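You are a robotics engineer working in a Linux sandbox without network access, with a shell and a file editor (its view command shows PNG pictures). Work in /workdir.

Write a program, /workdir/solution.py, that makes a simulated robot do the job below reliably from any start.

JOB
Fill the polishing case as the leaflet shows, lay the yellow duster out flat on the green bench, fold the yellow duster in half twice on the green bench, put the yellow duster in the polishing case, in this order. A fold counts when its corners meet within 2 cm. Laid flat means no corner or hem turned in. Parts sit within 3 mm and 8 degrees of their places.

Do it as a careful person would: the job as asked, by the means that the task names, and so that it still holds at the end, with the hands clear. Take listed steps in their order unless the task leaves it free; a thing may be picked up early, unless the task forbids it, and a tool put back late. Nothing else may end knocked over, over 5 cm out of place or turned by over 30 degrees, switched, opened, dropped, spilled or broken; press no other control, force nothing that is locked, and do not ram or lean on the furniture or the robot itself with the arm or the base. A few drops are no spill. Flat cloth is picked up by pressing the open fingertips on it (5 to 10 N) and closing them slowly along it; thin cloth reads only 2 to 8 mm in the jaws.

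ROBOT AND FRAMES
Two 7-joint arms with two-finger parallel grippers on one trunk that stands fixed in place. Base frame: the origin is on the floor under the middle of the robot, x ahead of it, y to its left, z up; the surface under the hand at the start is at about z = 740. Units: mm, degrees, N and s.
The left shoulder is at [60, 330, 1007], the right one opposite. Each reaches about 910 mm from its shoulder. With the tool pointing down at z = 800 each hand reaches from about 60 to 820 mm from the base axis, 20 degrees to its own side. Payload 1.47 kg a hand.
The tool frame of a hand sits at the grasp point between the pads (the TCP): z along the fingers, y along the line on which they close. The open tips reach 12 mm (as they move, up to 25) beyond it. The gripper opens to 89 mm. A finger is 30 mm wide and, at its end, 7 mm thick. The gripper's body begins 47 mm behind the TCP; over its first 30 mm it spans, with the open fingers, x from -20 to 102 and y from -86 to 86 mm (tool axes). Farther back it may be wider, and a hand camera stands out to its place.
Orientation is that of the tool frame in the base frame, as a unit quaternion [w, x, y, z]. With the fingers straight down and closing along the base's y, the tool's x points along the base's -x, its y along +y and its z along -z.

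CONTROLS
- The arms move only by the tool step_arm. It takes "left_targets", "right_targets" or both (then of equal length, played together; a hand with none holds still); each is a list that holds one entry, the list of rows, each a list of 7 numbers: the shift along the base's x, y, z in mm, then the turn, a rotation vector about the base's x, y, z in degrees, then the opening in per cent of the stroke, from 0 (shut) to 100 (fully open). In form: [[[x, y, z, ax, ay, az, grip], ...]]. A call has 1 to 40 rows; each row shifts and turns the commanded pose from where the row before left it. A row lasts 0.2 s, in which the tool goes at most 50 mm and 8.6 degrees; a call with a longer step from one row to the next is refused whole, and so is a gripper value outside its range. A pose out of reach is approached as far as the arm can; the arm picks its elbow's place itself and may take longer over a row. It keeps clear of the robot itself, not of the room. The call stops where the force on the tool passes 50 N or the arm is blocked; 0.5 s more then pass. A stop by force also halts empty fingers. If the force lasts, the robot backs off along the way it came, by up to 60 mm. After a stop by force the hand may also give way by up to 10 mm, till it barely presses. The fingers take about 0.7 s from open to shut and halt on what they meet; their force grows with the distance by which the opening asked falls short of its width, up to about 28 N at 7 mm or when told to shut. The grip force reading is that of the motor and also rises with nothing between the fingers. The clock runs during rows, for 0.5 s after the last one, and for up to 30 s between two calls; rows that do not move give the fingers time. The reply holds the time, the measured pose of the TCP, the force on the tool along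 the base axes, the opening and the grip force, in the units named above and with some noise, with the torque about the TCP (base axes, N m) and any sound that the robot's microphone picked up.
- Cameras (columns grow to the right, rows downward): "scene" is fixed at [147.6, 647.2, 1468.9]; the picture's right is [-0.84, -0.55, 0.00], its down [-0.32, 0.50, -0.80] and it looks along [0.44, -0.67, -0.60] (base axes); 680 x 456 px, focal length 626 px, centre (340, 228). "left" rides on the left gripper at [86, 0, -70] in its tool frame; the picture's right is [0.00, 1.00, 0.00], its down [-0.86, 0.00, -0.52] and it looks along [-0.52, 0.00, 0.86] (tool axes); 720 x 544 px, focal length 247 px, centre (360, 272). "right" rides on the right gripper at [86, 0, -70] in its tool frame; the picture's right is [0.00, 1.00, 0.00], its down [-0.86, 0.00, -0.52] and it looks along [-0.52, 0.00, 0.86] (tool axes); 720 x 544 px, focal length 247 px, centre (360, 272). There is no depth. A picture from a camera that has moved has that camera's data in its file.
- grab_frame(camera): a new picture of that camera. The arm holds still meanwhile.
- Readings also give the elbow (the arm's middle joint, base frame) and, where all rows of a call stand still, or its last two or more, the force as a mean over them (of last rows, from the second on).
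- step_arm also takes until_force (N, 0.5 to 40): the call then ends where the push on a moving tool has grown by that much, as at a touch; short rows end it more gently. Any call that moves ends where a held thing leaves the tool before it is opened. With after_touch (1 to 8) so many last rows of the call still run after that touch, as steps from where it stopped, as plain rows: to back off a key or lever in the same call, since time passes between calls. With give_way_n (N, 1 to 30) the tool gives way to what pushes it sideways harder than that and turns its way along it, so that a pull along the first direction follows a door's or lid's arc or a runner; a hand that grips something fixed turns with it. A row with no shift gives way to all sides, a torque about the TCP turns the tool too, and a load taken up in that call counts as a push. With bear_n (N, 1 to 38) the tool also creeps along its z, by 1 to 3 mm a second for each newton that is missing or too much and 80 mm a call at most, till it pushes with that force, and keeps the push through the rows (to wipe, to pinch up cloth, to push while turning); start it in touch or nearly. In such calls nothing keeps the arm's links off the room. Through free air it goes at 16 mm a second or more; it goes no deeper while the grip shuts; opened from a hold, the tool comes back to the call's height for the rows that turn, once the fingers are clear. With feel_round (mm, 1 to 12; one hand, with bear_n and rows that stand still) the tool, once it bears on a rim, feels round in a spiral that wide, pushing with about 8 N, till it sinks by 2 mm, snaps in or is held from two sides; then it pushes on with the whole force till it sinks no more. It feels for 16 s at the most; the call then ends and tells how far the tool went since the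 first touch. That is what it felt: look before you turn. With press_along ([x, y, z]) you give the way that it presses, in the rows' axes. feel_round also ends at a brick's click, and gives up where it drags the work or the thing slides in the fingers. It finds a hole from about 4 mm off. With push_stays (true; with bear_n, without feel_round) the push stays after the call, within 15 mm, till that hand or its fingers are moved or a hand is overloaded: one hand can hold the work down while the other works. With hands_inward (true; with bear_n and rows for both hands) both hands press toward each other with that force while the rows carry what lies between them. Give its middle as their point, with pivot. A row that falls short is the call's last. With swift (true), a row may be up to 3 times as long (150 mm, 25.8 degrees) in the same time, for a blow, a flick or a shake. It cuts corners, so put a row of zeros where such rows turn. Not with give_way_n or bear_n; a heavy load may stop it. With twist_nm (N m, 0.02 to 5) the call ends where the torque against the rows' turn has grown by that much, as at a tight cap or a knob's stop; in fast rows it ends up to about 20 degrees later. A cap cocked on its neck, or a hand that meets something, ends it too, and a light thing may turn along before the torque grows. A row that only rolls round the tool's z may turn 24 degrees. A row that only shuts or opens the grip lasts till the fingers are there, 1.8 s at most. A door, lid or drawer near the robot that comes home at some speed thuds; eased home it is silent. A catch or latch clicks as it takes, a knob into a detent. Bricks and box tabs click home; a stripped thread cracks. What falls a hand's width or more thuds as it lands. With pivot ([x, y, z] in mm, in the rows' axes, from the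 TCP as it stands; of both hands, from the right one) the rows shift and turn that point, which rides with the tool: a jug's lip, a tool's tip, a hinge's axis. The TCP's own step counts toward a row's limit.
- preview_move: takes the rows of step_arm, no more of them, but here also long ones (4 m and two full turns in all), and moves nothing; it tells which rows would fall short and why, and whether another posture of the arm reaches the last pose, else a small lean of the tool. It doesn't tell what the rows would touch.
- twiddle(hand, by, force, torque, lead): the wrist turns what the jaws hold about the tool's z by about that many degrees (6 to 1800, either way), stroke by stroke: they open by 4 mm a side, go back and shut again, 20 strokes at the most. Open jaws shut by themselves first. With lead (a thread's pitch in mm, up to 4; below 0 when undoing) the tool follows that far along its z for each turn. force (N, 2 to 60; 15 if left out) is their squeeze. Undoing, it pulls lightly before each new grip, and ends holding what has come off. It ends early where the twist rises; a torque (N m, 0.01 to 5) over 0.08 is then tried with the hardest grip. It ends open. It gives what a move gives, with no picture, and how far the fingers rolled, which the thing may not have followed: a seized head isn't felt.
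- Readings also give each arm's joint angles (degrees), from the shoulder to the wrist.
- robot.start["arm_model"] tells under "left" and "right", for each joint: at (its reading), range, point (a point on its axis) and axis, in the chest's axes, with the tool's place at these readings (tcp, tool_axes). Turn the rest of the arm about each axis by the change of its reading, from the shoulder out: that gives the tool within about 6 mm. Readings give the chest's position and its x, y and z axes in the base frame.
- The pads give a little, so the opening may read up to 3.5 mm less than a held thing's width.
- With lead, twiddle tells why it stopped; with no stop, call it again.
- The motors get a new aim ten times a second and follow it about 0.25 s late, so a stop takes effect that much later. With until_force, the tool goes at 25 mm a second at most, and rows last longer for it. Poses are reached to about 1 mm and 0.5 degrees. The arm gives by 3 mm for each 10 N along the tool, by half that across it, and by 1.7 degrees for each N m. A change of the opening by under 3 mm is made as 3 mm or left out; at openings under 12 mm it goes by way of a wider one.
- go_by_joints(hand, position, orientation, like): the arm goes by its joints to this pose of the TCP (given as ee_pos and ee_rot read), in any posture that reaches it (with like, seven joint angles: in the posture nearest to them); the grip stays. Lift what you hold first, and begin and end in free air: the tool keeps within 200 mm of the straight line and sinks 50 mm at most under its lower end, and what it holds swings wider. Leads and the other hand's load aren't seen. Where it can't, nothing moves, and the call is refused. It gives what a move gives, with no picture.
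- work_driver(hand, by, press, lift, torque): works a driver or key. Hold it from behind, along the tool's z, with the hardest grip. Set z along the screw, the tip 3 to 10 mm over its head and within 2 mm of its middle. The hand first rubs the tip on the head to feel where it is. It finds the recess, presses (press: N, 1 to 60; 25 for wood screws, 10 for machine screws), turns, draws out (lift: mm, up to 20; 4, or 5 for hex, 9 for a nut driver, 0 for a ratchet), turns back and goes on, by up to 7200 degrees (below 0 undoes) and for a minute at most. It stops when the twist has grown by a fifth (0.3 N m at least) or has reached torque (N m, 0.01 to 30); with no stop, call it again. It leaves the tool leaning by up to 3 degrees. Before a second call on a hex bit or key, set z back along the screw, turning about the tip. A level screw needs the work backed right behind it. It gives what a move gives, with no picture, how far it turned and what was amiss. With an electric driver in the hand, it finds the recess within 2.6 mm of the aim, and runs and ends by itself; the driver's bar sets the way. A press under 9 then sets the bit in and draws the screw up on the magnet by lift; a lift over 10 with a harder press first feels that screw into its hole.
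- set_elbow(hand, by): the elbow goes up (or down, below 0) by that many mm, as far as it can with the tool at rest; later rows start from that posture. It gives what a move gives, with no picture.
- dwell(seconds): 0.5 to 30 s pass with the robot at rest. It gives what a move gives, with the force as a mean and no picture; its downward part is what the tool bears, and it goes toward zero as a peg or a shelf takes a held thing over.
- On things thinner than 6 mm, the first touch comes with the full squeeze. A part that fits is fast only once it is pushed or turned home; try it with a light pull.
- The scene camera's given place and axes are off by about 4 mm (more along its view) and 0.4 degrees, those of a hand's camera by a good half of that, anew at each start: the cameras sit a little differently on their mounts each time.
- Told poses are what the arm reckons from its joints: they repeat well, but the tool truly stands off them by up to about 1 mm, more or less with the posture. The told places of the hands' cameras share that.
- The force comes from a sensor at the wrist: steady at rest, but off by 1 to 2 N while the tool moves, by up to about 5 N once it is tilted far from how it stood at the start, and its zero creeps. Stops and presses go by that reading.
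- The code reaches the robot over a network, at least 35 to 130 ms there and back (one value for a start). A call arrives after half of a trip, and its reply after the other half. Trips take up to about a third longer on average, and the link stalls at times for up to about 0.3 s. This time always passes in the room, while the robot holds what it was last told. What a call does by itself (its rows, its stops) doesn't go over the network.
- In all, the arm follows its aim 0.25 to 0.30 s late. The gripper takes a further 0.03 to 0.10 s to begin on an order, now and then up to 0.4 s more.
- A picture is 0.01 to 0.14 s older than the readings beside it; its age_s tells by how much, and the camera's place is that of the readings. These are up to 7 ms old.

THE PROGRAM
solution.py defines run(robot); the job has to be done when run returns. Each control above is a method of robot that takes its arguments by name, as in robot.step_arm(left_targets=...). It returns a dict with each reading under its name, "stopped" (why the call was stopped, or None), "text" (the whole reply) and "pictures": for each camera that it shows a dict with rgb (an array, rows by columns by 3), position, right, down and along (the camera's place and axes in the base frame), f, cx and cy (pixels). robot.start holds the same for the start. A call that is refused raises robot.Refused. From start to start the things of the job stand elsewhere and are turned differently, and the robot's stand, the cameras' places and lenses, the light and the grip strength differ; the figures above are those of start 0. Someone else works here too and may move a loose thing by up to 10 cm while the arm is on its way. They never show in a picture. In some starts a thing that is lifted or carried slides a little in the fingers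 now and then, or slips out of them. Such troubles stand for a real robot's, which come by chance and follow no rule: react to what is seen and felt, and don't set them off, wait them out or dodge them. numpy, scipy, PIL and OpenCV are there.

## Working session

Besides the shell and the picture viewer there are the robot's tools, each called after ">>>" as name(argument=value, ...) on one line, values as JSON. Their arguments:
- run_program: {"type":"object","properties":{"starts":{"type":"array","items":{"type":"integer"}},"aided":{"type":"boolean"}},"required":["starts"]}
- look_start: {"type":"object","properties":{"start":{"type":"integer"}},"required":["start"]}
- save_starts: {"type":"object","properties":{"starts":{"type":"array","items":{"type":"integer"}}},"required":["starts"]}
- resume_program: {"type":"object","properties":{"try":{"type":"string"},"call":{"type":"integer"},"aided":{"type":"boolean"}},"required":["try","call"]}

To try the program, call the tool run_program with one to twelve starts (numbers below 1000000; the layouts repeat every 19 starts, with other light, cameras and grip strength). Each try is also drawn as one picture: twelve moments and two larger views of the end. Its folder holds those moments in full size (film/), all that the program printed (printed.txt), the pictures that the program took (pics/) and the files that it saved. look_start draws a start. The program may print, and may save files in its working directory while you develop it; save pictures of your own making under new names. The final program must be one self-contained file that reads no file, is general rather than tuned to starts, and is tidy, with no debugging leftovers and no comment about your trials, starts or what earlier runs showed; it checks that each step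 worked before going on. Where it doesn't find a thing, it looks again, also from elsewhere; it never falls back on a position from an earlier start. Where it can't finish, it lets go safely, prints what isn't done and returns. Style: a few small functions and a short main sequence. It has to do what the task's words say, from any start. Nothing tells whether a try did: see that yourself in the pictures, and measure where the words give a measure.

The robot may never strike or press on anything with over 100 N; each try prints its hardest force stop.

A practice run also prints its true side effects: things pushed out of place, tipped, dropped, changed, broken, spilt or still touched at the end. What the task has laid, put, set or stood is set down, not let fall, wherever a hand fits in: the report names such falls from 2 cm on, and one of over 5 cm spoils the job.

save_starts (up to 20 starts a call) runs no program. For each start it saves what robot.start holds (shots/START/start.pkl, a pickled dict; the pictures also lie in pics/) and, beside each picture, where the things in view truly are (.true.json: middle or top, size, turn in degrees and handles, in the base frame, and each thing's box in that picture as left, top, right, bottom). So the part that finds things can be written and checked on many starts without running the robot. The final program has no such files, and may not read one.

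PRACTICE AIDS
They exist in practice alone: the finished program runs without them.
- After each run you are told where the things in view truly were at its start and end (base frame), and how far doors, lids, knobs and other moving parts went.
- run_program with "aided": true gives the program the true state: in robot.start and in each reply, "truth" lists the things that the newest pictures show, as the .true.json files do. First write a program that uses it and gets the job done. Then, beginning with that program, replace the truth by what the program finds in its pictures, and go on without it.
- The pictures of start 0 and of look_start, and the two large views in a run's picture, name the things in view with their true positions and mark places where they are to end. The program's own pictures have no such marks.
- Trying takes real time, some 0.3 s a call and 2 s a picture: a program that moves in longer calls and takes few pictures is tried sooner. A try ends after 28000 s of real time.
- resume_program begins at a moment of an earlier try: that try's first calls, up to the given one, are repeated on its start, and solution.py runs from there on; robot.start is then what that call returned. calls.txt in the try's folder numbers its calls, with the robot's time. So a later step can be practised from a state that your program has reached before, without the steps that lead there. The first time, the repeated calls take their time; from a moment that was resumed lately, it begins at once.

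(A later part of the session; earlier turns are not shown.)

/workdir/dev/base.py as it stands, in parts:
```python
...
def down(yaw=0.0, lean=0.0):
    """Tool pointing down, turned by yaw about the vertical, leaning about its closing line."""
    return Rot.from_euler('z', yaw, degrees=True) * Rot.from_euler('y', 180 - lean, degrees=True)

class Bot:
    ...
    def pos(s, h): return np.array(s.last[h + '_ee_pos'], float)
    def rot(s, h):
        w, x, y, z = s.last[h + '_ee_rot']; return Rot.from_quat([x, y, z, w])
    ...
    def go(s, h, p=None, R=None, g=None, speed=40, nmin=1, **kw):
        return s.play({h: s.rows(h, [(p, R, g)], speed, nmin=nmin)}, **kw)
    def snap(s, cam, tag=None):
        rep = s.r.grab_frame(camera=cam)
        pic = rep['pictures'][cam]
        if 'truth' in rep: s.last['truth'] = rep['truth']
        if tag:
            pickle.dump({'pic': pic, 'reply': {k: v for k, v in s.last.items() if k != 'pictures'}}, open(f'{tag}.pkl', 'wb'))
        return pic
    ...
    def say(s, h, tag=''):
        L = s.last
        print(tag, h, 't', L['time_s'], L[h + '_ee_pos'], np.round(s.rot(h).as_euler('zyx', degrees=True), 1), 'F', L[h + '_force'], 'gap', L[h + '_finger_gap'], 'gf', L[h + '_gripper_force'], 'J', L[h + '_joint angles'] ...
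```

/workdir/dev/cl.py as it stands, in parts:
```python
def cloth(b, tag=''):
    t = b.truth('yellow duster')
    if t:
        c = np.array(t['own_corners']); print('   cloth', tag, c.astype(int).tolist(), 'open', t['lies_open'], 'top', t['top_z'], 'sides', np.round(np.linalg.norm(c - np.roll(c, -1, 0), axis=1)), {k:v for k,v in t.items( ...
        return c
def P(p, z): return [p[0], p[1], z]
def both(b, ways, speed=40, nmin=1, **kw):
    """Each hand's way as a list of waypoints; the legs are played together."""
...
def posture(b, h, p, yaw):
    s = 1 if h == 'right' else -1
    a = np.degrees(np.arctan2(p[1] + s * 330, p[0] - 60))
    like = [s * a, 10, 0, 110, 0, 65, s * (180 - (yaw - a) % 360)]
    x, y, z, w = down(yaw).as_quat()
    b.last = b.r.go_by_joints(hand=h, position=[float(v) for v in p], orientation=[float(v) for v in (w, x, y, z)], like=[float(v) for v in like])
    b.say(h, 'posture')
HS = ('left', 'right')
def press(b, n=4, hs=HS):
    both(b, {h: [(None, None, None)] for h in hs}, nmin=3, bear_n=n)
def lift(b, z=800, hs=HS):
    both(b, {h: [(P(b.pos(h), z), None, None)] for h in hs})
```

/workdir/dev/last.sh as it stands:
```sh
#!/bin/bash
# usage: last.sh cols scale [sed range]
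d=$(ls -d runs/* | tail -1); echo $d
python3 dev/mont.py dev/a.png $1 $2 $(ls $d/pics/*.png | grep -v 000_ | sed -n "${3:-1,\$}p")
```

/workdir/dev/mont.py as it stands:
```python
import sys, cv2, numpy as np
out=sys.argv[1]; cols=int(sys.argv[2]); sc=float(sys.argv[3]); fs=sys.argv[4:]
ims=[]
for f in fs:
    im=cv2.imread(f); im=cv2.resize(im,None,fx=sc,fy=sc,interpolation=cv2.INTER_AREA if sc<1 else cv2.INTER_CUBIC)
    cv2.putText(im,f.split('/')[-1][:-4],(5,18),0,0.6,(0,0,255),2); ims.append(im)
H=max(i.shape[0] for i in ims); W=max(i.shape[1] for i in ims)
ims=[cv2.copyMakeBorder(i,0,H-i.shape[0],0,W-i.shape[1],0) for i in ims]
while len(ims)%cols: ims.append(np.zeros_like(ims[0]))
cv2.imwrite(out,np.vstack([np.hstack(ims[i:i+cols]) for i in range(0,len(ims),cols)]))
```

View /workdir/dev/a.png

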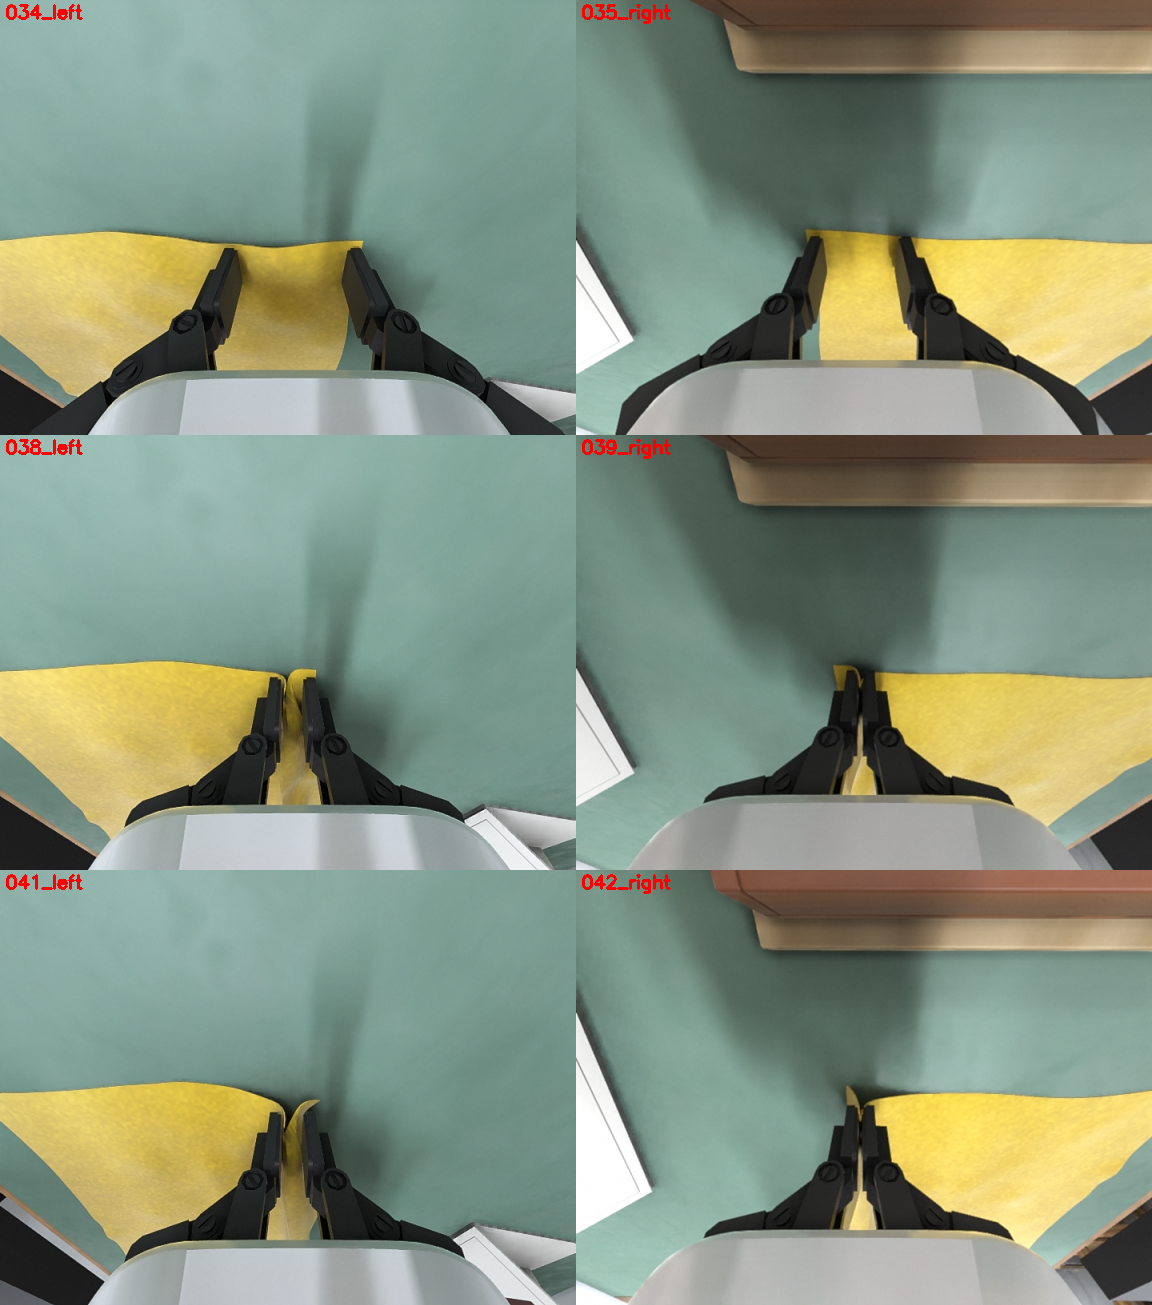

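```bash
cd /workdir; cat > dev/e5.py <<'EOF'
def run(robot):
    b = Bot(robot); b.grip = {'left': 0, 'right': 0}
    b.last = robot.dwell(seconds=0.5)
    b.snap('left'); c = cloth(b); side = 18
    pl, pr = b.pos('left')[:2], b.pos('right')[:2]
    ql, qr = c[3, :2] + [0, -side], c[0, :2] + [0, side]
    def arc(p, q, ts): return [(P(p + (q - p) * (1 - np.cos(np.pi * t)) / 2, 780 + 100 * np.sin(np.pi * t)), None, None) for t in ts]
    both(b, {'left': arc(pl, ql, np.linspace(0.1, .5, 5)), 'right': arc(pr, qr, np.linspace(0.1, .5, 5))}, speed=20)
    b.snap('left'); b.snap('scene'); cloth(b)
    both(b, {'left': arc(pl, ql, np.linspace(0.6, 1, 5)), 'right': arc(pr, qr, np.linspace(0.6, 1, 5))}, speed=20)
    b.say('left'); b.say('right'); b.snap('left'); b.snap('right'); cloth(b)
    both(b, {h: [(None, None, 50)] for h in HS}, nmin=1); b.snap('left'); b.snap('right'); cloth(b)
    lift(b, 830); cloth(b)
    both(b, {'left': [([470, 170, 950], None, 100)], 'right': [([500, -150, 950], None, 100)]})
    b.snap('left'); b.snap('scene'); cloth(b)
EOF
cat dev/base.py dev/cl.py dev/e5.py > solution.py; tail -3 runs/008_start9/calls.txt
```

```text
30 55.1 s step_arm
31 55.2 s grab_frame
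32 55.4 s grab_frame
```

>>> resume_program(try="runs/008_start9", call=32, aided=true)

```text
start 9: the program ran to its end; ended at 67 s after 15 calls; force stops 0; side effects: none; picture: runs/009_start9/film.png
truly, at the start (base frame, mm): white compound bar middle [448.0, -257.0, 783.0], turned -87.0 degrees; red compound bar middle [393.0, -157.0, 783.0], turned -35.0 degrees; blue compound bar middle [405.0, -292.0, 783.0], turned -54.0 degrees; hard buffing wheel middle [395.0, -387.0, 762.0], turned -78.0 degrees; yellow duster middle [701.0, 299.0, 753.0], its own corners [[593.0, 216.0, 741.0], [810.0, 234.0, 741.0], [796.0, 390.0, 741.0], [596.0, 377.0, 741.0]], 40% lying open; green bench top [745.0, -192.0, 740.0], turned -90.0 degrees; polishing case top [584.0, -217.0, 758.0], turned -90.0 degrees; polishing board middle [542.0, -265.0, 746.0], turned -90.0 degrees; polishing case middle [584.0, -265.0, 779.0], turned -90.0 degrees
truly, at the end (base frame, mm): white compound bar middle [448.0, -257.0, 783.0], turned -87.0 degrees; red compound bar middle [393.0, -157.0, 783.0], turned -35.0 degrees; blue compound bar middle [405.0, -292.0, 783.0], turned -54.0 degrees; hard buffing wheel middle [395.0, -387.0, 762.0], turned -78.0 degrees; yellow duster middle [447.0, 124.0, 744.0], its own corners [[414.0, -29.0, 741.0], [416.0, -32.0, 743.0], [446.0, 262.0, 747.0], [421.0, 269.0, 741.0]], 46% lying open; green bench top [745.0, -192.0, 740.0], turned -90.0 degrees; polishing case top [584.0, -217.0, 758.0], turned -90.0 degrees; polishing board middle [542.0, -265.0, 746.0], turned -90.0 degrees; polishing case middle [584.0, -265.0, 779.0], turned -90.0 degrees; polishing leaflet middle [885.0, -139.0, 873.0], turned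 -107.0 degrees
   cloth  [[409, -30, 741], [660, -30, 743], [664, 265, 744], [419, 268, 741]] open 0.87 top 777.0 sides [251. 295. 245. 298.] {}
   cloth  [[414, -29, 741], [537, -30, 837], [546, 263, 834], [421, 268, 741]] open 0.47 top 873.0 sides [156. 293. 156. 297.] {}
 left t 62.5 [419.1, 250.5, 780.0] [ -89.8    0.2 -179.9] F [-0.3, -0.1, 0.2] gap 13.6 gf 27.3 J [19.5, 2.9, -6.9, 150.2, 0.5, 26.7, 102.1]
 right t 62.5 [408.3, -12.1, 780.7] [8.990e+01 1.000e-01 1.798e+02] F [-0.4, 0.1, 0.4] gap 2.4 gf 2.6 J [40.5, 18.2, 2.0, 128.1, -1.4, 33.8, 133.4]
   cloth  [[414, -29, 741], [419, -29, 742], [441, 265, 744], [421, 268, 741]] open 0.42 top 774.0 sides [  5. 295.  20. 297.] {}
   cloth  [[414, -29, 741], [416, -31, 742], [446, 261, 746], [421, 269, 741]] open 0.46 top 770.0 sides [  3. 294.  27. 298.] {}
   cloth  [[414, -29, 741], [416, -32, 743], [446, 262, 747], [421, 269, 741]] open 0.46 top 760.0 sides [  4. 296.  27. 298.] {}
   cloth  [[414, -29, 741], [416, -32, 743], [446, 262, 747], [421, 269, 741]] open 0.46 top 760.0 sides [  4. 296.  27. 298.] {}
```

```bash
cd /workdir; dev/last.sh 3 0.8 '2,$'
```

```text
runs/009_start9
```

View /workdir/dev/a.png

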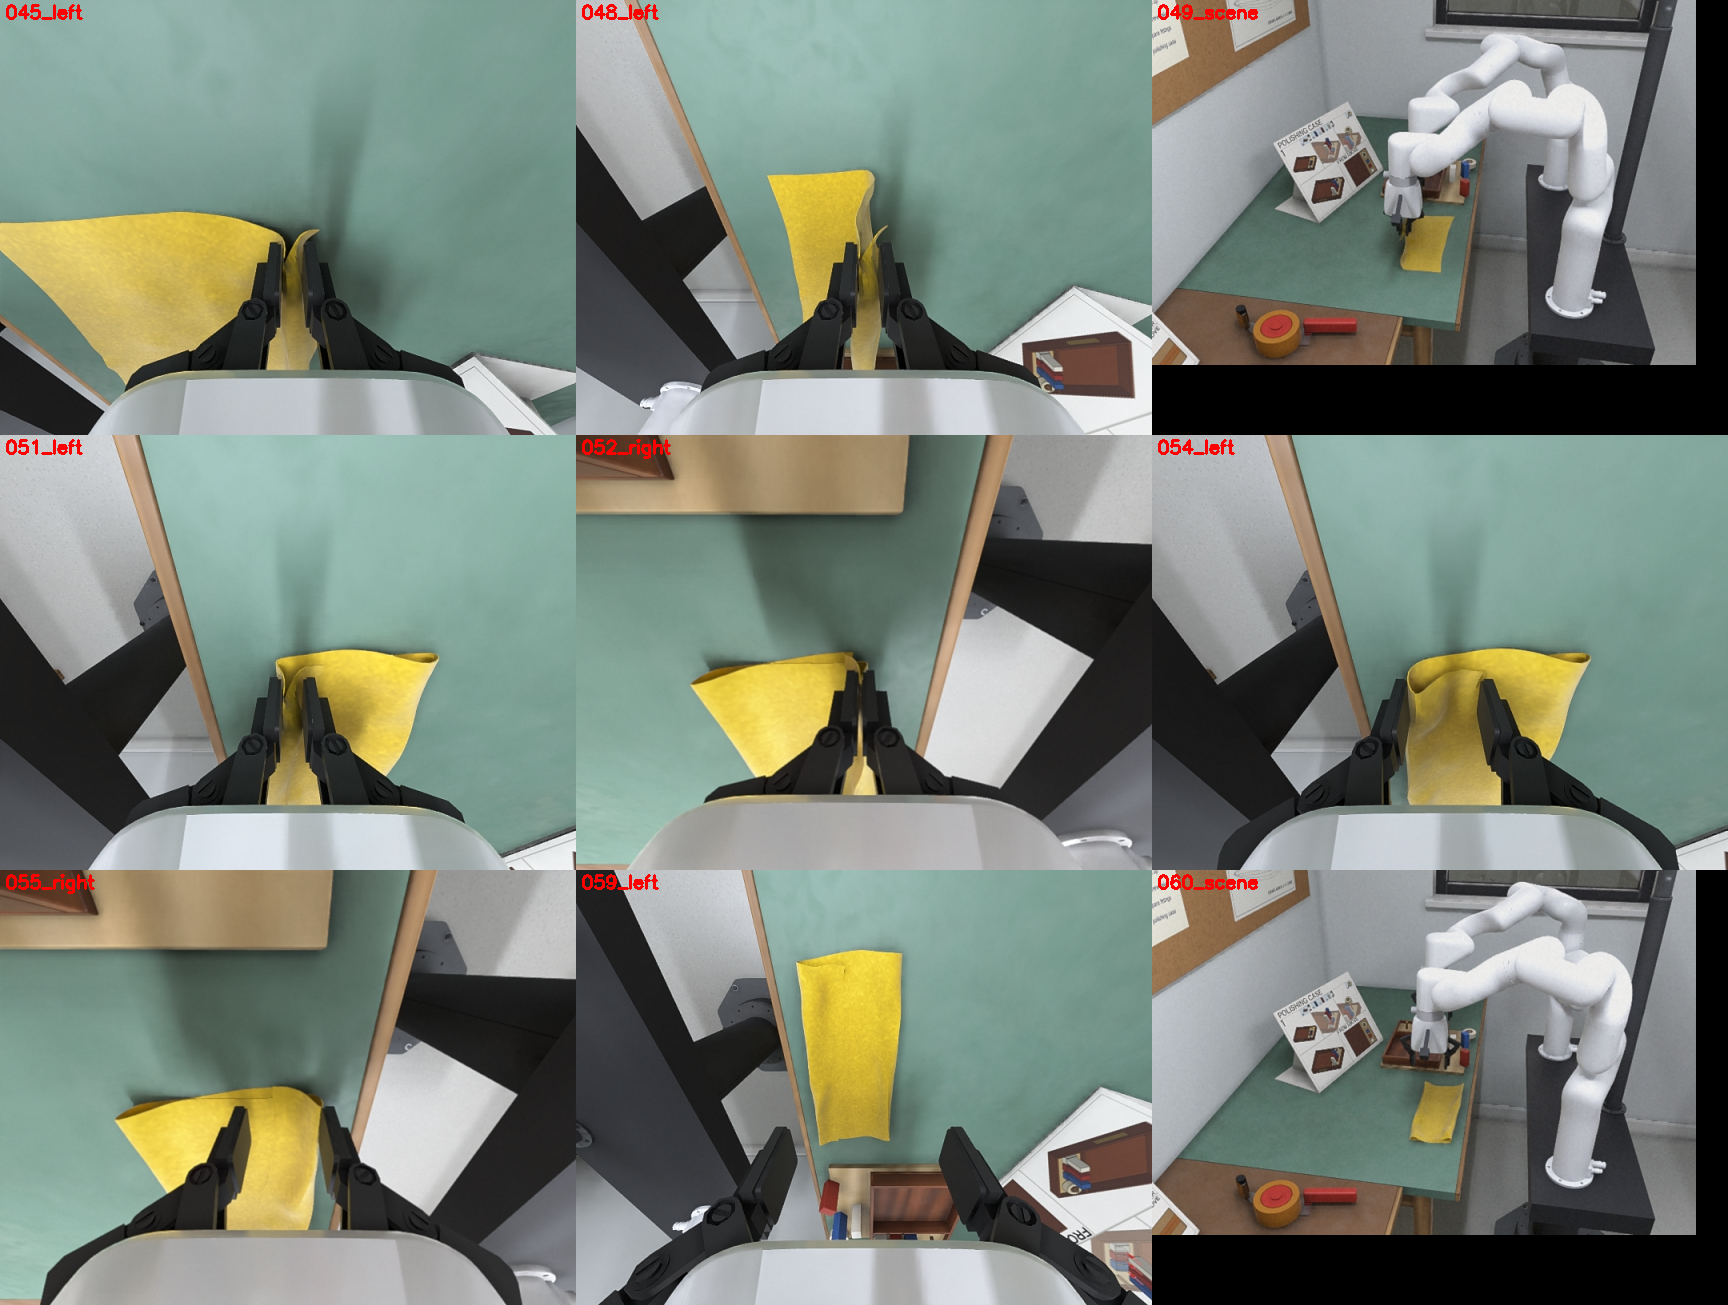

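```bash
cd /workdir; cat > dev/e6.py <<'EOF'
def run(robot):
    b = Bot(robot)
    b.snap('left'); c = cloth(b)
    G = 50; side = 20
    pl, pr = (c[2, :2] + c[3, :2]) / 2 + [0, -side], (c[0, :2] + c[1, :2]) / 2 + [0, side]
    b.go('left', P(pl, 900))
    both(b, {'left': [(P(pl, 800), down(270), G / .888), (P(pl, 766), None, None)], 'right': [(P(pr, 830), down(90), G / .888), (P(pr, 767), None, None)]})
    press(b, 7); b.say('left'); b.say('right')
    both(b, {h: [(None, None, 0)] for h in HS}, nmin=5, bear_n=7); b.say('left'); b.say('right'); b.snap('left'); b.snap('right'); cloth(b)
    both(b, {h: [(P(b.pos(h), 900), None, None)] for h in HS}, speed=20); b.say('left'); b.say('right'); b.snap('left'); b.snap('right'); cloth(b)
    def lay(p): return [(P(p + [-30, 0], 885), None, None), (P(p + [-100, 0], 815), None, None), (P(p + [-150, 0], 780), None, None)]
    both(b, {'left': lay(pl), 'right': lay(pr)}, speed=15)
    b.say('left'); b.say('right'); b.snap('left'); b.snap('right'); cloth(b)
    both(b, {h: [(None, None, 50)] for h in HS}, nmin=1); b.snap('left'); cloth(b)
    lift(b, 830); cloth(b)
    both(b, {'left': [([470, 170, 950], None, 100)], 'right': [([500, -150, 950], None, 100)]})
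    b.snap('left'); b.snap('scene'); cloth(b)
EOF
cat dev/base.py dev/cl.py dev/e6.py > solution.py
```

```text
(no output)
```

>>> resume_program(try="runs/006_start9", call=20, aided=true)

```text
start 9: the program ran to its end; ended at 65 s after 19 calls; force stops 0; side effects: none; picture: runs/010_start9/film.png
truly, at the start (base frame, mm): white compound bar middle [448.0, -257.0, 783.0], turned -87.0 degrees; red compound bar middle [393.0, -157.0, 783.0], turned -35.0 degrees; blue compound bar middle [405.0, -292.0, 783.0], turned -54.0 degrees; hard buffing wheel middle [395.0, -387.0, 762.0], turned -78.0 degrees; yellow duster middle [701.0, 299.0, 753.0], its own corners [[593.0, 216.0, 741.0], [810.0, 234.0, 741.0], [796.0, 390.0, 741.0], [596.0, 377.0, 741.0]], 40% lying open; green bench top [745.0, -192.0, 740.0], turned -90.0 degrees; polishing case top [584.0, -217.0, 758.0], turned -90.0 degrees; polishing board middle [542.0, -265.0, 746.0], turned -90.0 degrees; polishing case middle [584.0, -265.0, 779.0], turned -90.0 degrees
truly, at the end (base frame, mm): white compound bar middle [448.0, -257.0, 783.0], turned -87.0 degrees; red compound bar middle [393.0, -157.0, 783.0], turned -35.0 degrees; blue compound bar middle [405.0, -292.0, 783.0], turned -54.0 degrees; hard buffing wheel middle [395.0, -387.0, 762.0], turned -78.0 degrees; yellow duster middle [441.0, 124.0, 742.0], its own corners [[507.0, -37.0, 741.0], [511.0, -29.0, 742.0], [514.0, 273.0, 742.0], [508.0, 266.0, 741.0]], 54% lying open; green bench top [745.0, -192.0, 740.0], turned -90.0 degrees; polishing case top [584.0, -217.0, 758.0], turned -90.0 degrees; polishing board middle [542.0, -265.0, 746.0], turned -90.0 degrees; polishing case middle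 [584.0, -265.0, 779.0], turned -90.0 degrees; polishing leaflet middle [885.0, -139.0, 873.0], turned -107.0 degrees
   cloth  [[384, -32, 741], [683, -30, 741], [687, 272, 741], [391, 266, 741]] open 1.0 top 745.0 sides [299. 302. 296. 298.] {}
 left t 45.6 [540.3, 248.4, 763.3] [-8.970e+01 -1.000e-01  1.798e+02] F [-2.2, 0.2, 9.2] gap 50.8 gf 1.9 J [16.6, 23.0, -7.0, 124.5, 5.5, 32.8, 95.2]
 right t 45.6 [534.9, -9.9, 764.0] [  89.9    0.2 -180. ] F [-0.3, -0.4, 6.9] gap 50.0 gf 0.6 J [32.5, 35.2, 1.6, 103.4, -1.5, 41.3, 124.9]
 left t 53.5 [540.3, 248.6, 765.1] [-9.000e+01  1.000e-01  1.799e+02] F [-0.8, -0.1, 8.2] gap 2.0 gf 27.9 J [16.8, 22.7, -7.2, 124.7, 5.3, 32.9, 95.7]
 right t 53.5 [535.2, -10.3, 766.1] [  89.8    0.2 -179.7] F [-0.7, -0.3, 7.0] gap 2.4 gf 9.0 J [32.3, 34.9, 1.7, 103.6, -1.3, 41.3, 124.5]
   cloth  [[406, -34, 741], [661, -30, 741], [669, 273, 741], [414, 269, 741]] open 0.9 top 760.0 sides [255. 303. 255. 303.] {}
 left t 55.9 [538.8, 248.8, 896.2] [-89.9  -0.2 179.9] F [-0.2, -0.3, -0.1] gap 2.0 gf 27.9 J [18.0, 7.8, -8.7, 119.8, 1.7, 52.6, 98.3]
 right t 55.9 [533.0, -11.8, 894.8] [  89.8   -0.2 -179.9] F [0.1, 0.0, -0.1] gap 2.4 gf 9.8 J [32.5, 22.9, 1.6, 98.9, -0.5, 58.3, 124.0]
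   cloth  [[517, -33, 741], [539, -24, 741], [547, 274, 744], [536, 268, 741]] open 0.12 top 890.0 sides [ 24. 298.  13. 302.] {}
 left t 59.8 [388.3, 248.8, 779.9] [-8.990e+01 -1.000e-01  1.798e+02] F [-0.3, -0.3, 0.1] gap 2.0 gf 27.6 J [19.9, -1.7, -6.1, 155.9, 0.1, 25.9, 103.5]
 right t 59.8 [383.7, -10.3, 780.0] [ 8.970e+01 -1.000e-01 -1.799e+02] F [-0.2, -0.2, 0.1] gap 2.4 gf 9.4 J [40.1, 15.9, 4.4, 131.8, -2.0, 32.4, 135.7]
   cloth  [[507, -37, 741], [510, -29, 742], [514, 273, 742], [508, 266, 741]] open 0.5 top 774.0 sides [  9. 302.   9. 303.] {}
   cloth  [[507, -37, 741], [511, -29, 742], [514, 273, 742], [508, 266, 741]] open 0.53 top 759.0 sides [  9. 302.   9. 303.] {}
   cloth  [[507, -37, 741], [511, -29, 742], [514, 273, 742], [508, 266, 741]] open 0.54 top 759.0 sides [  9. 302.   9. 303.] {}
   cloth  [[507, -37, 741], [511, -29, 742], [514, 273, 742], [508, 266, 741]] open 0.54 top 759.0 sides [  9. 302.   9. 303.] {}
```

```bash
cd /workdir; dev/last.sh 3 0.7 '3,$'
```

```text
runs/010_start9
```

View /workdir/dev/a.png

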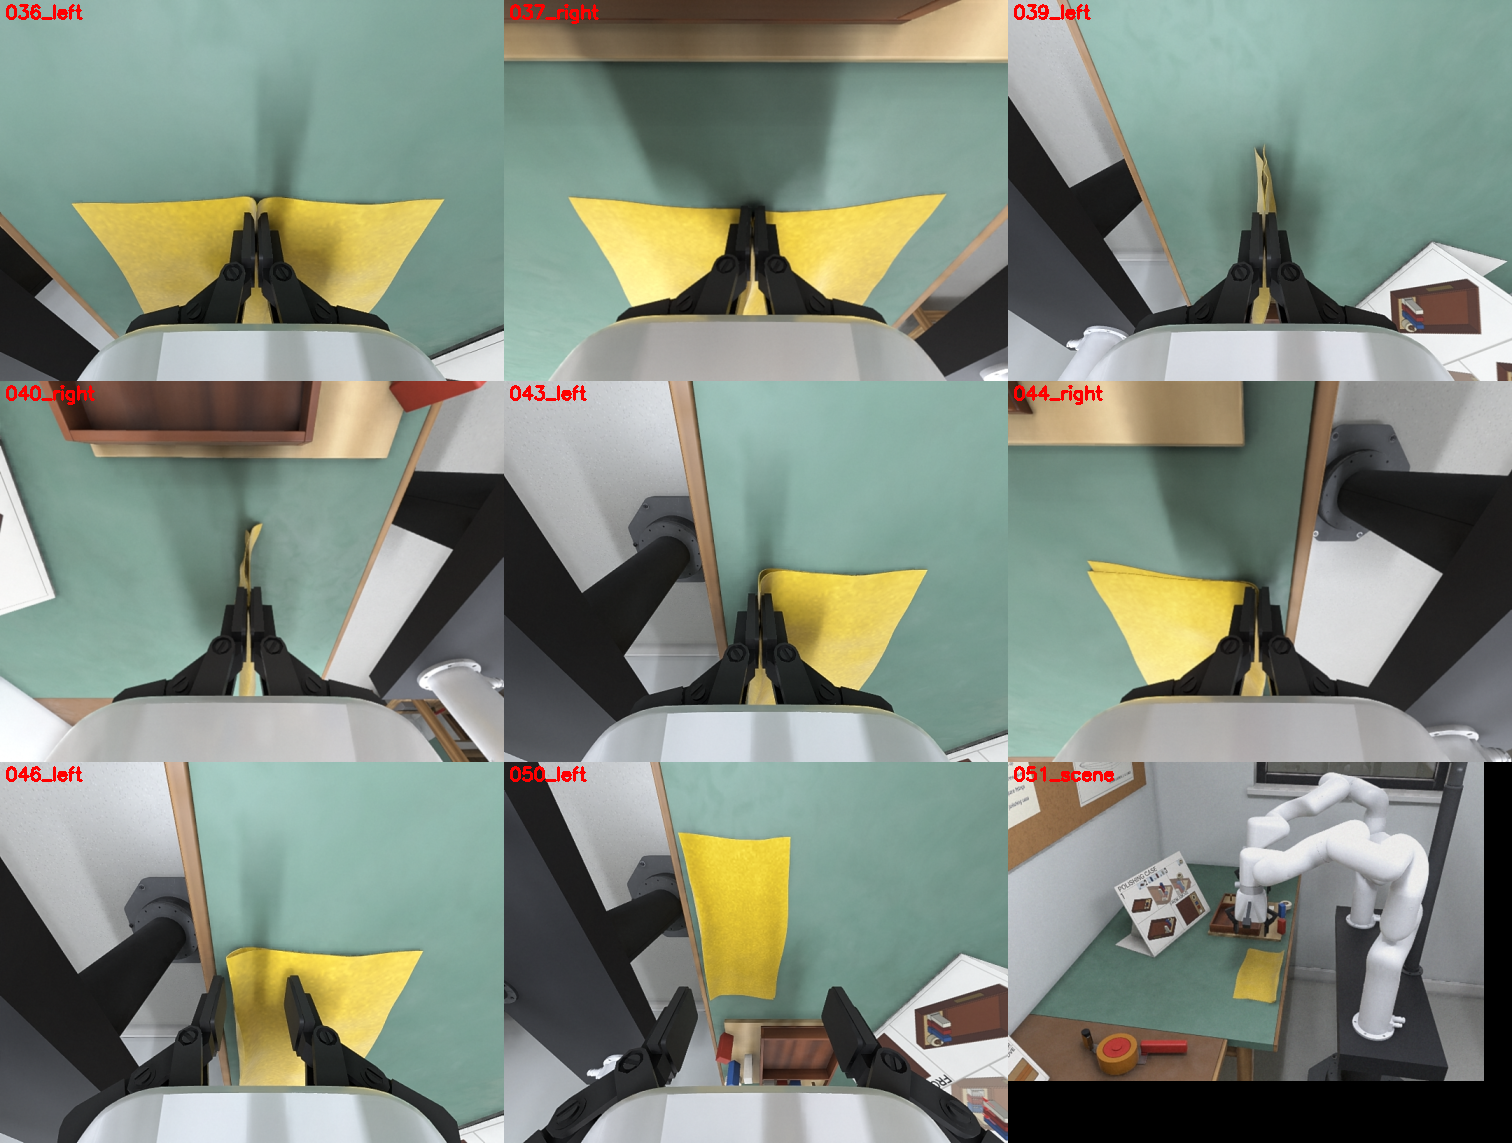

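```bash
cd /workdir; cat > dev/e7.py <<'EOF'
def run(robot):
    b = Bot(robot)
    b.snap('left'); c = cloth(b)
    G = 60
    p = c[:, :2].mean(0) + [-72, 0]
    b.go('right', [450, -150, 950], down(90))
    both(b, {'left': [(P(p, 850), down(180), G / .888), (P(p, 768), None, None)]})
    press(b, 7, ['left']); b.say('left'); b.snap('left')
    both(b, {'left': [(None, None, 0)]}, nmin=5, bear_n=7); b.say('left'); b.snap('left'); b.snap('right'); cloth(b)
    b.go('left', P(p, 830), speed=20); b.say('left'); b.snap('right'); cloth(b)
    b.go('left', P(p, 905), speed=20); b.say('left'); b.snap('left'); b.snap('right'); b.snap('scene'); cloth(b)
    def lay(p): return [(P(p + [0, 30], 885), None, None), (P(p + [0, 100], 815), None, None), (P(p + [0, 150], 782), None, None)]
    both(b, {'left': lay(p)}, speed=15)
    b.say('left'); b.snap('left'); cloth(b)
    both(b, {'left': [(None, None, 50)]}, nmin=1); cloth(b)
    lift(b, 830, ['left']); cloth(b)
    both(b, {'left': [(P(p + [-50, 100], 900), None, 100)]})
    b.snap('left'); b.snap('scene'); cloth(b)
EOF
cat dev/base.py dev/cl.py dev/e7.py > solution.py; tail -1 runs/010_start9/calls.txt
```

```text
39 65.4 s grab_frame
```

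>>> resume_program(try="runs/010_start9", call=39, aided=true)

```text
start 9: the program ran to its end; ended at 86 s after 21 calls; force stops 0; side effects: none; picture: runs/011_start9/film.png
truly, at the start (base frame, mm): white compound bar middle [448.0, -257.0, 783.0], turned -87.0 degrees; red compound bar middle [393.0, -157.0, 783.0], turned -35.0 degrees; blue compound bar middle [405.0, -292.0, 783.0], turned -54.0 degrees; hard buffing wheel middle [395.0, -387.0, 762.0], turned -78.0 degrees; yellow duster middle [701.0, 299.0, 753.0], its own corners [[593.0, 216.0, 741.0], [810.0, 234.0, 741.0], [796.0, 390.0, 741.0], [596.0, 377.0, 741.0]], 40% lying open; green bench top [745.0, -192.0, 740.0], turned -90.0 degrees; polishing case top [584.0, -217.0, 758.0], turned -90.0 degrees; polishing board middle [542.0, -265.0, 746.0], turned -90.0 degrees; polishing case middle [584.0, -265.0, 779.0], turned -90.0 degrees
truly, at the end (base frame, mm): white compound bar middle [448.0, -257.0, 783.0], turned -87.0 degrees; red compound bar middle [393.0, -157.0, 783.0], turned -35.0 degrees; blue compound bar middle [405.0, -292.0, 783.0], turned -54.0 degrees; yellow duster middle [436.0, 217.0, 747.0], its own corners [[489.0, 117.0, 741.0], [517.0, 156.0, 741.0], [501.0, 152.0, 741.0], [483.0, 137.0, 741.0]], 28% lying open; green bench top [745.0, -192.0, 740.0], turned -90.0 degrees; polishing case top [584.0, -217.0, 758.0], turned -90.0 degrees; polishing board middle [542.0, -265.0, 746.0], turned -90.0 degrees; polishing case middle [584.0, -265.0, 779.0], turned -90.0 degrees; polishing leaflet middle [885.0, -139.0, 873.0], turned -107.0 degrees
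   cloth  [[507, -37, 741], [511, -29, 742], [514, 273, 742], [508, 266, 741]] open 0.54 top 759.0 sides [  9. 302.   9. 303.] {}
 left t 72.3 [438.7, 117.1, 761.7] [ 1.000e-01  3.000e-01 -1.799e+02] F [-1.3, 0.5, 4.7] gap 60.8 gf 0.8 J [26.1, 15.7, 3.1, 136.6, -2.3, 27.6, 31.0]
 left t 75.4 [440.2, 116.6, 765.9] [  0.    0.5 179.8] F [0.0, 0.5, 7.3] gap 12.8 gf 28.1 J [25.8, 15.1, 3.3, 136.6, -1.8, 27.9, 30.6]
   cloth  [[512, -15, 741], [517, -3, 742], [518, 248, 742], [512, 241, 741]] open 0.44 top 771.0 sides [ 13. 251.   9. 256.] {}
 left t 77.1 [436.0, 119.2, 826.1] [  0.    0.2 179.8] F [-0.1, -0.1, 0.0] gap 12.0 gf 26.1 J [25.3, 5.6, 3.9, 136.1, -0.5, 38.0, 29.7]
   cloth  [[512, 9, 741], [518, 36, 741], [513, 220, 742], [507, 216, 741]] open 0.36 top 822.0 sides [ 28. 184.   7. 207.] {}
 left t 78.7 [438.1, 118.1, 904.6] [  0.    0.3 179.8] F [0.0, 0.1, 0.2] gap 12.0 gf 26.0 J [25.0, -2.6, 4.2, 130.8, 0.3, 51.5, 29.0]
   cloth  [[489, 86, 741], [507, 91, 764], [497, 131, 744], [485, 130, 741]] open 0.1 top 900.0 sides [30. 46. 12. 44.] {}
 left t 82.5 [437.8, 268.5, 782.5] [1.000e-01 1.000e-01 1.799e+02] F [-0.1, -0.2, -0.1] gap 12.0 gf 25.5 J [14.6, 4.8, -5.2, 147.2, 1.2, 27.9, 8.2]
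   cloth  [[489, 117, 741], [516, 156, 741], [501, 152, 741], [483, 137, 741]] open 0.26 top 785.0 sides [47. 16. 23. 21.] {}
   cloth  [[489, 117, 741], [517, 156, 741], [501, 152, 741], [483, 137, 741]] open 0.28 top 780.0 sides [48. 16. 23. 21.] {}
   cloth  [[489, 117, 741], [517, 156, 741], [501, 152, 741], [483, 137, 741]] open 0.28 top 777.0 sides [48. 16. 23. 21.] {}
   cloth  [[489, 117, 741], [517, 156, 741], [501, 152, 741], [483, 137, 741]] open 0.28 top 777.0 sides [48. 16. 23. 21.] {}
```

```bash
cd /workdir; dev/last.sh 4 0.65 '3,$'
```

```text
runs/011_start9
```

View /workdir/dev/a.png

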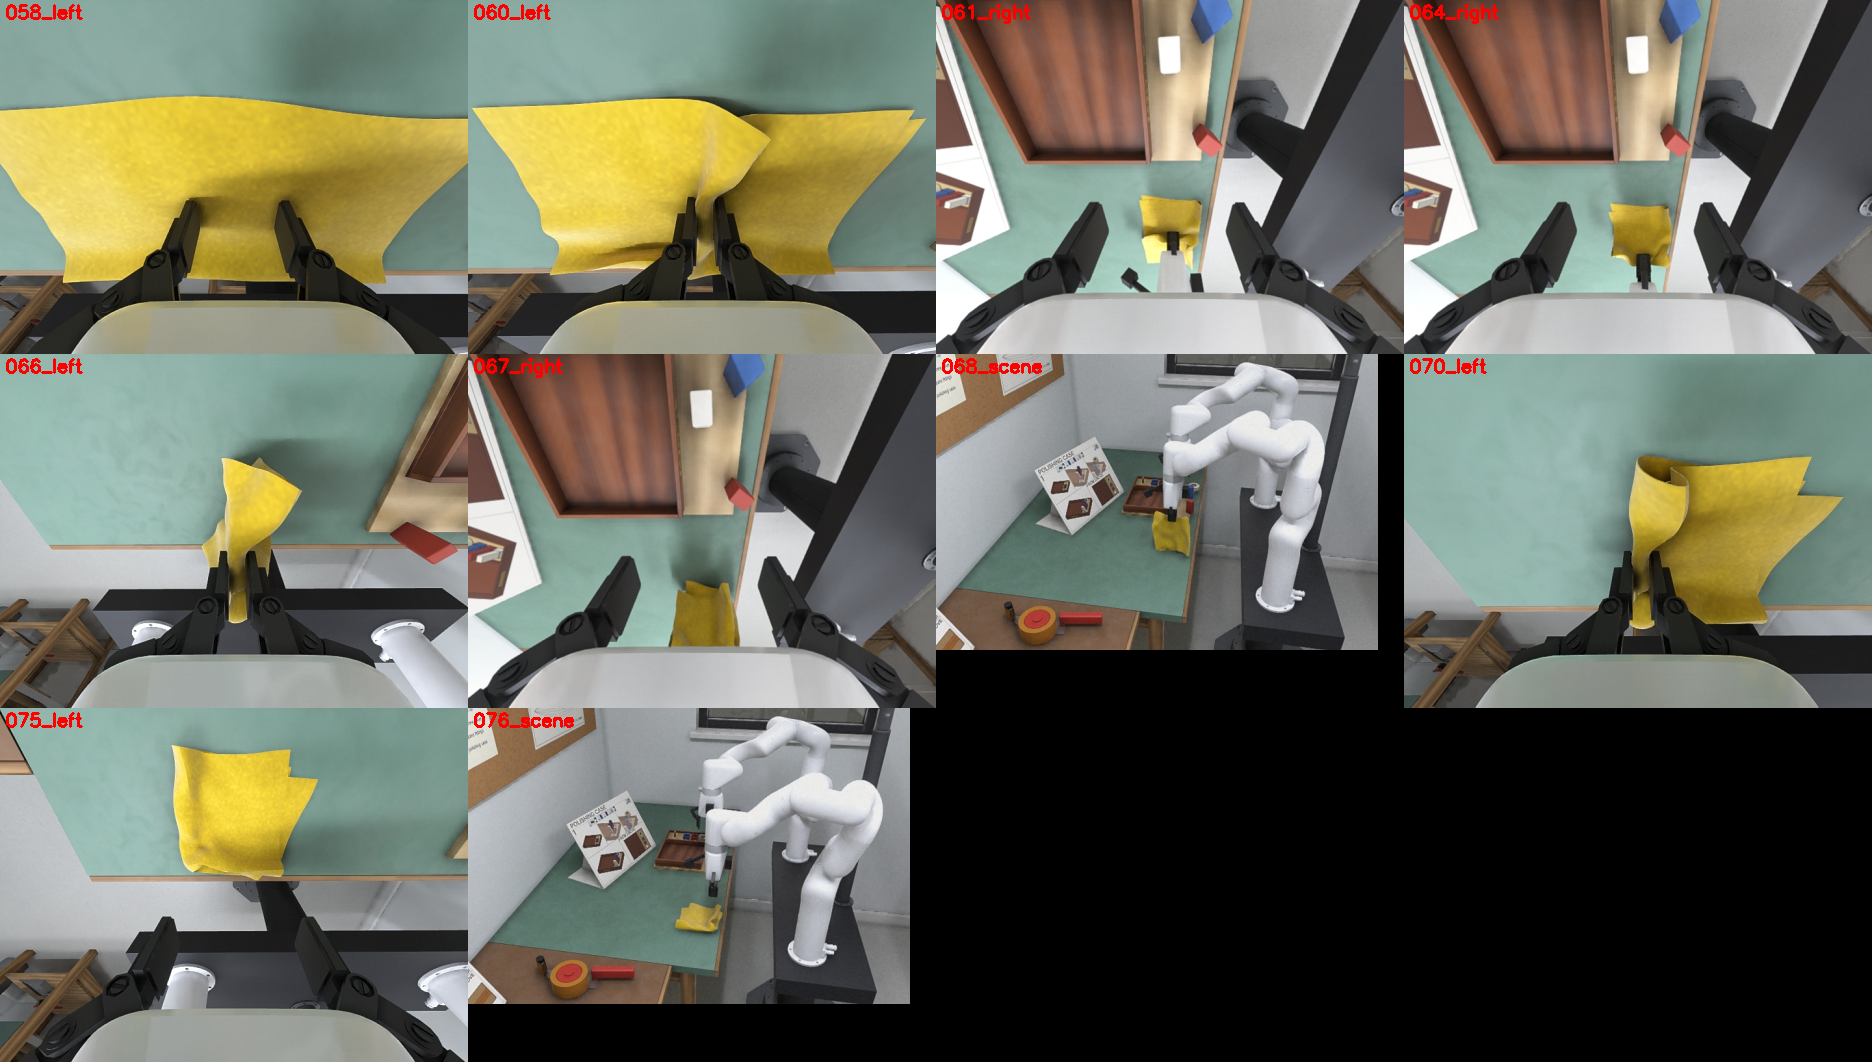

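```bash
cd /workdir; cat > dev/e8.py <<'EOF'
def run(robot):
    b = Bot(robot)
    for mid in ([450, 120], [450, 220]):
      for ang in (90, 135, 180):
        e = np.array([np.cos(np.radians(ang)), np.sin(np.radians(ang))]); mid = np.array(mid)
        yl, yr = (ang + 180) % 360, ang
        if ang == 180: yl = 20
        try:
            posture(b, 'left', [450, 400, 950], yl); posture(b, 'right', [500, -200, 950], yr)
        except robot.Refused as ex: print(ex); continue
        yl = (ang + 180) % 360
        both(b, {'left': [(P(mid + e * 130 + [0, 60], 900), down(yl, 10), 60)], 'right': [(P(mid - e * 130 - [0, 60], 900), down(yr, 10), 60)]})
        b.say('left'); b.say('right')
        for lean in (0, 8, 15, 22):
            rows = {}
            for h, s, y in (('left', 1, yl), ('right', -1, yr)):
                R = down(y, lean); p = b.pos(h); q = np.array(P(mid + s * e * 120, 780))
                v = (R * b.rot(h).inv()).as_rotvec(degrees=True)
                rows[h + '_targets'] = [[[float(x) for x in (*(q - p) / 4, *v / 4, 60)]] * 4 + [[float(x) for x in (*(-s * e * 5), 0, 0, 0, 0, 60)]] * 16]
            r = robot.preview_move(**rows); print('PREVIEW', mid, ang, lean, np.round(down(yl, lean).apply([0, 0, 1]), 2), r['text'][:700])
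        both(b, {'left': [([450, 400, 950], None, 60)], 'right': [([500, -200, 950], None, 60)]})
EOF
cat dev/base.py dev/cl.py dev/e8.py > solution.py
```

```text
(no output)
```

>>> run_program(starts=[9], aided=true)

```text
start 9: the program ran to its end; ended at 75 s after 48 calls; force stops 0; side effects: none; picture: runs/012_start9/film.png
truly, at the start (base frame, mm): white compound bar middle [448.0, -257.0, 783.0], turned -87.0 degrees; red compound bar middle [393.0, -157.0, 783.0], turned -35.0 degrees; blue compound bar middle [405.0, -292.0, 783.0], turned -54.0 degrees; hard buffing wheel middle [395.0, -387.0, 762.0], turned -78.0 degrees; yellow duster middle [701.0, 299.0, 753.0], its own corners [[593.0, 216.0, 741.0], [810.0, 234.0, 741.0], [796.0, 390.0, 741.0], [596.0, 377.0, 741.0]], 40% lying open; green bench top [745.0, -192.0, 740.0], turned -90.0 degrees; polishing case top [584.0, -217.0, 758.0], turned -90.0 degrees; polishing board middle [542.0, -265.0, 746.0], turned -90.0 degrees; polishing case middle [584.0, -265.0, 779.0], turned -90.0 degrees
truly, at the end (base frame, mm): white compound bar middle [448.0, -257.0, 783.0], turned -87.0 degrees; red compound bar middle [393.0, -157.0, 783.0], turned -35.0 degrees; blue compound bar middle [405.0, -292.0, 783.0], turned -54.0 degrees; hard buffing wheel middle [395.0, -387.0, 762.0], turned -78.0 degrees; yellow duster middle [701.0, 299.0, 753.0], its own corners [[593.0, 216.0, 741.0], [810.0, 234.0, 741.0], [796.0, 390.0, 741.0], [596.0, 377.0, 741.0]], 40% lying open; green bench top [745.0, -192.0, 740.0], turned -90.0 degrees; polishing case top [584.0, -217.0, 758.0], turned -90.0 degrees; polishing board middle [542.0, -265.0, 746.0], turned -90.0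 degrees; polishing case middle [584.0, -265.0, 779.0], turned -90.0 degrees; polishing leaflet middle [885.0, -139.0, 873.0], turned -107.0 degrees; red tape gun middle [744.0, 579.0, 769.0], turned 10.0 degrees
truly, parts that move: brown carton right bottom flap turns from 90 (shut) to 0 (open) degrees: -0 at the start, -0 to -0 on the way, -0 at the end
-0.97] every row is in reach
PREVIEW [450 220] 90 22 [-0.   -0.37 -0.93] every row is in reach
posture left t 53.6 [450.3, 400.7, 949.7] [-1.35e+02 -1.00e-01 -1.80e+02] F [-0.3, -0.2, 0.1] gap 53.6 gf 0.0 J [-18.4, -12.9, 7.8, 133.4, 1.9, 59.5, 123.1]
posture right t 55.1 [500.7, -200.0, 950.3] [ 44.8  -0.  179.9] F [-0.2, -0.2, -0.2] gap 54.0 gf 0.0 J [14.1, -0.8, 2.4, 120.7, 0.0, 60.2, 61.2]
 left t 58.0 [357.8, 371.2, 900.2] [-134.5    7.   172.7] F [0.0, -0.3, -0.1] gap 53.6 gf 0.1 J [-17.0, -34.0, 4.1, 160.3, 14.5, 49.2, 112.3]
 right t 58.0 [541.4, 67.7, 900.3] [  45.5   -6.8 -172.7] F [-0.1, 0.3, -0.3] gap 54.0 gf 0.0 J [28.1, 35.0, 11.1, 80.2, 4.0, 66.4, 80.7]
PREVIEW [450 220] 135 0 [ 0. -0. -1.] every row is in reach
PREVIEW [450 220] 135 8 [ 0.1  -0.1  -0.99] every row is in reach
PREVIEW [450 220] 135 15 [ 0.18 -0.18 -0.97] every row is in reach
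PREVIEW [450 220] 135 22 [ 0.26 -0.26 -0.93] every row is in reach
posture left t 66.9 [449.6, 400.4, 950.1] [ 160.    0. -180.] F [-0.2, -0.2, 0.3] gap 53.6 gf 0.0 J [10.8, -13.8, -19.9, 133.4, -5.4, 59.7, -165.8]
posture right t 68.5 [500.4, -200.3, 950.3] [ 0.000e+00 -1.000e-01 -1.799e+02] F [-0.2, -0.2, 0.2] gap 54.0 gf 0.1 J [10.7, -0.9, 5.6, 120.8, 0.3, 60.1, 16.2]
 left t 71.2 [333.1, 291.0, 904.2] [ 177.8    9.1 -179.9] F [0.0, -0.2, -0.2] gap 53.6 gf 0.1 J [14.9, -45.0, -6.2, 166.7, -8.0, 49.5, -162.9]
 right t 71.2 [570.5, 116.2, 905.9] [ 1.000e-01 -8.600e+00  1.799e+02] F [-0.3, 0.8, -0.6] gap 54.0 gf 0.0 J [37.6, 67.0, 7.8, 21.8, -1.5, 97.9, 41.0]
PREVIEW [450 220] 180 0 [ 0.  0. -1.] right hand would fall short: row 2, 3, 4 (row 2: the arm is stretched; short by 31.0 mm and 1.0 degrees; another posture of the arm reaches the last pose)
PREVIEW [450 220] 180 8 [ 0.14  0.   -0.99] right hand would fall short: row 1, 2, 3, 4 (row 1: the arm is stretched; short by 21.0 mm and 0.0 degrees; another posture of the arm reaches the last pose)
PREVIEW [450 220] 180 15 [ 0.26  0.   -0.97] right hand would fall short: row 1, 2, 3, 4 (row 1: the arm is stretched; short by 37.0 mm and 1.0 degrees; no clear posture reaches the last pose from here; it does with the tool turned by [10.0, -11.0, -3.0] degrees about the base axes)
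PREVIEW [450 220] 180 22 [ 0.37  0.   -0.93] right hand would fall short: row 1, 2, 3, 4 (row 1: the arm is stretched; short by 38.0 mm and 3.0 degrees; no clear posture reaches the last pose from here; it does with the tool turned by [28.0, 0.0, -11.0] degrees about the base axes)
```

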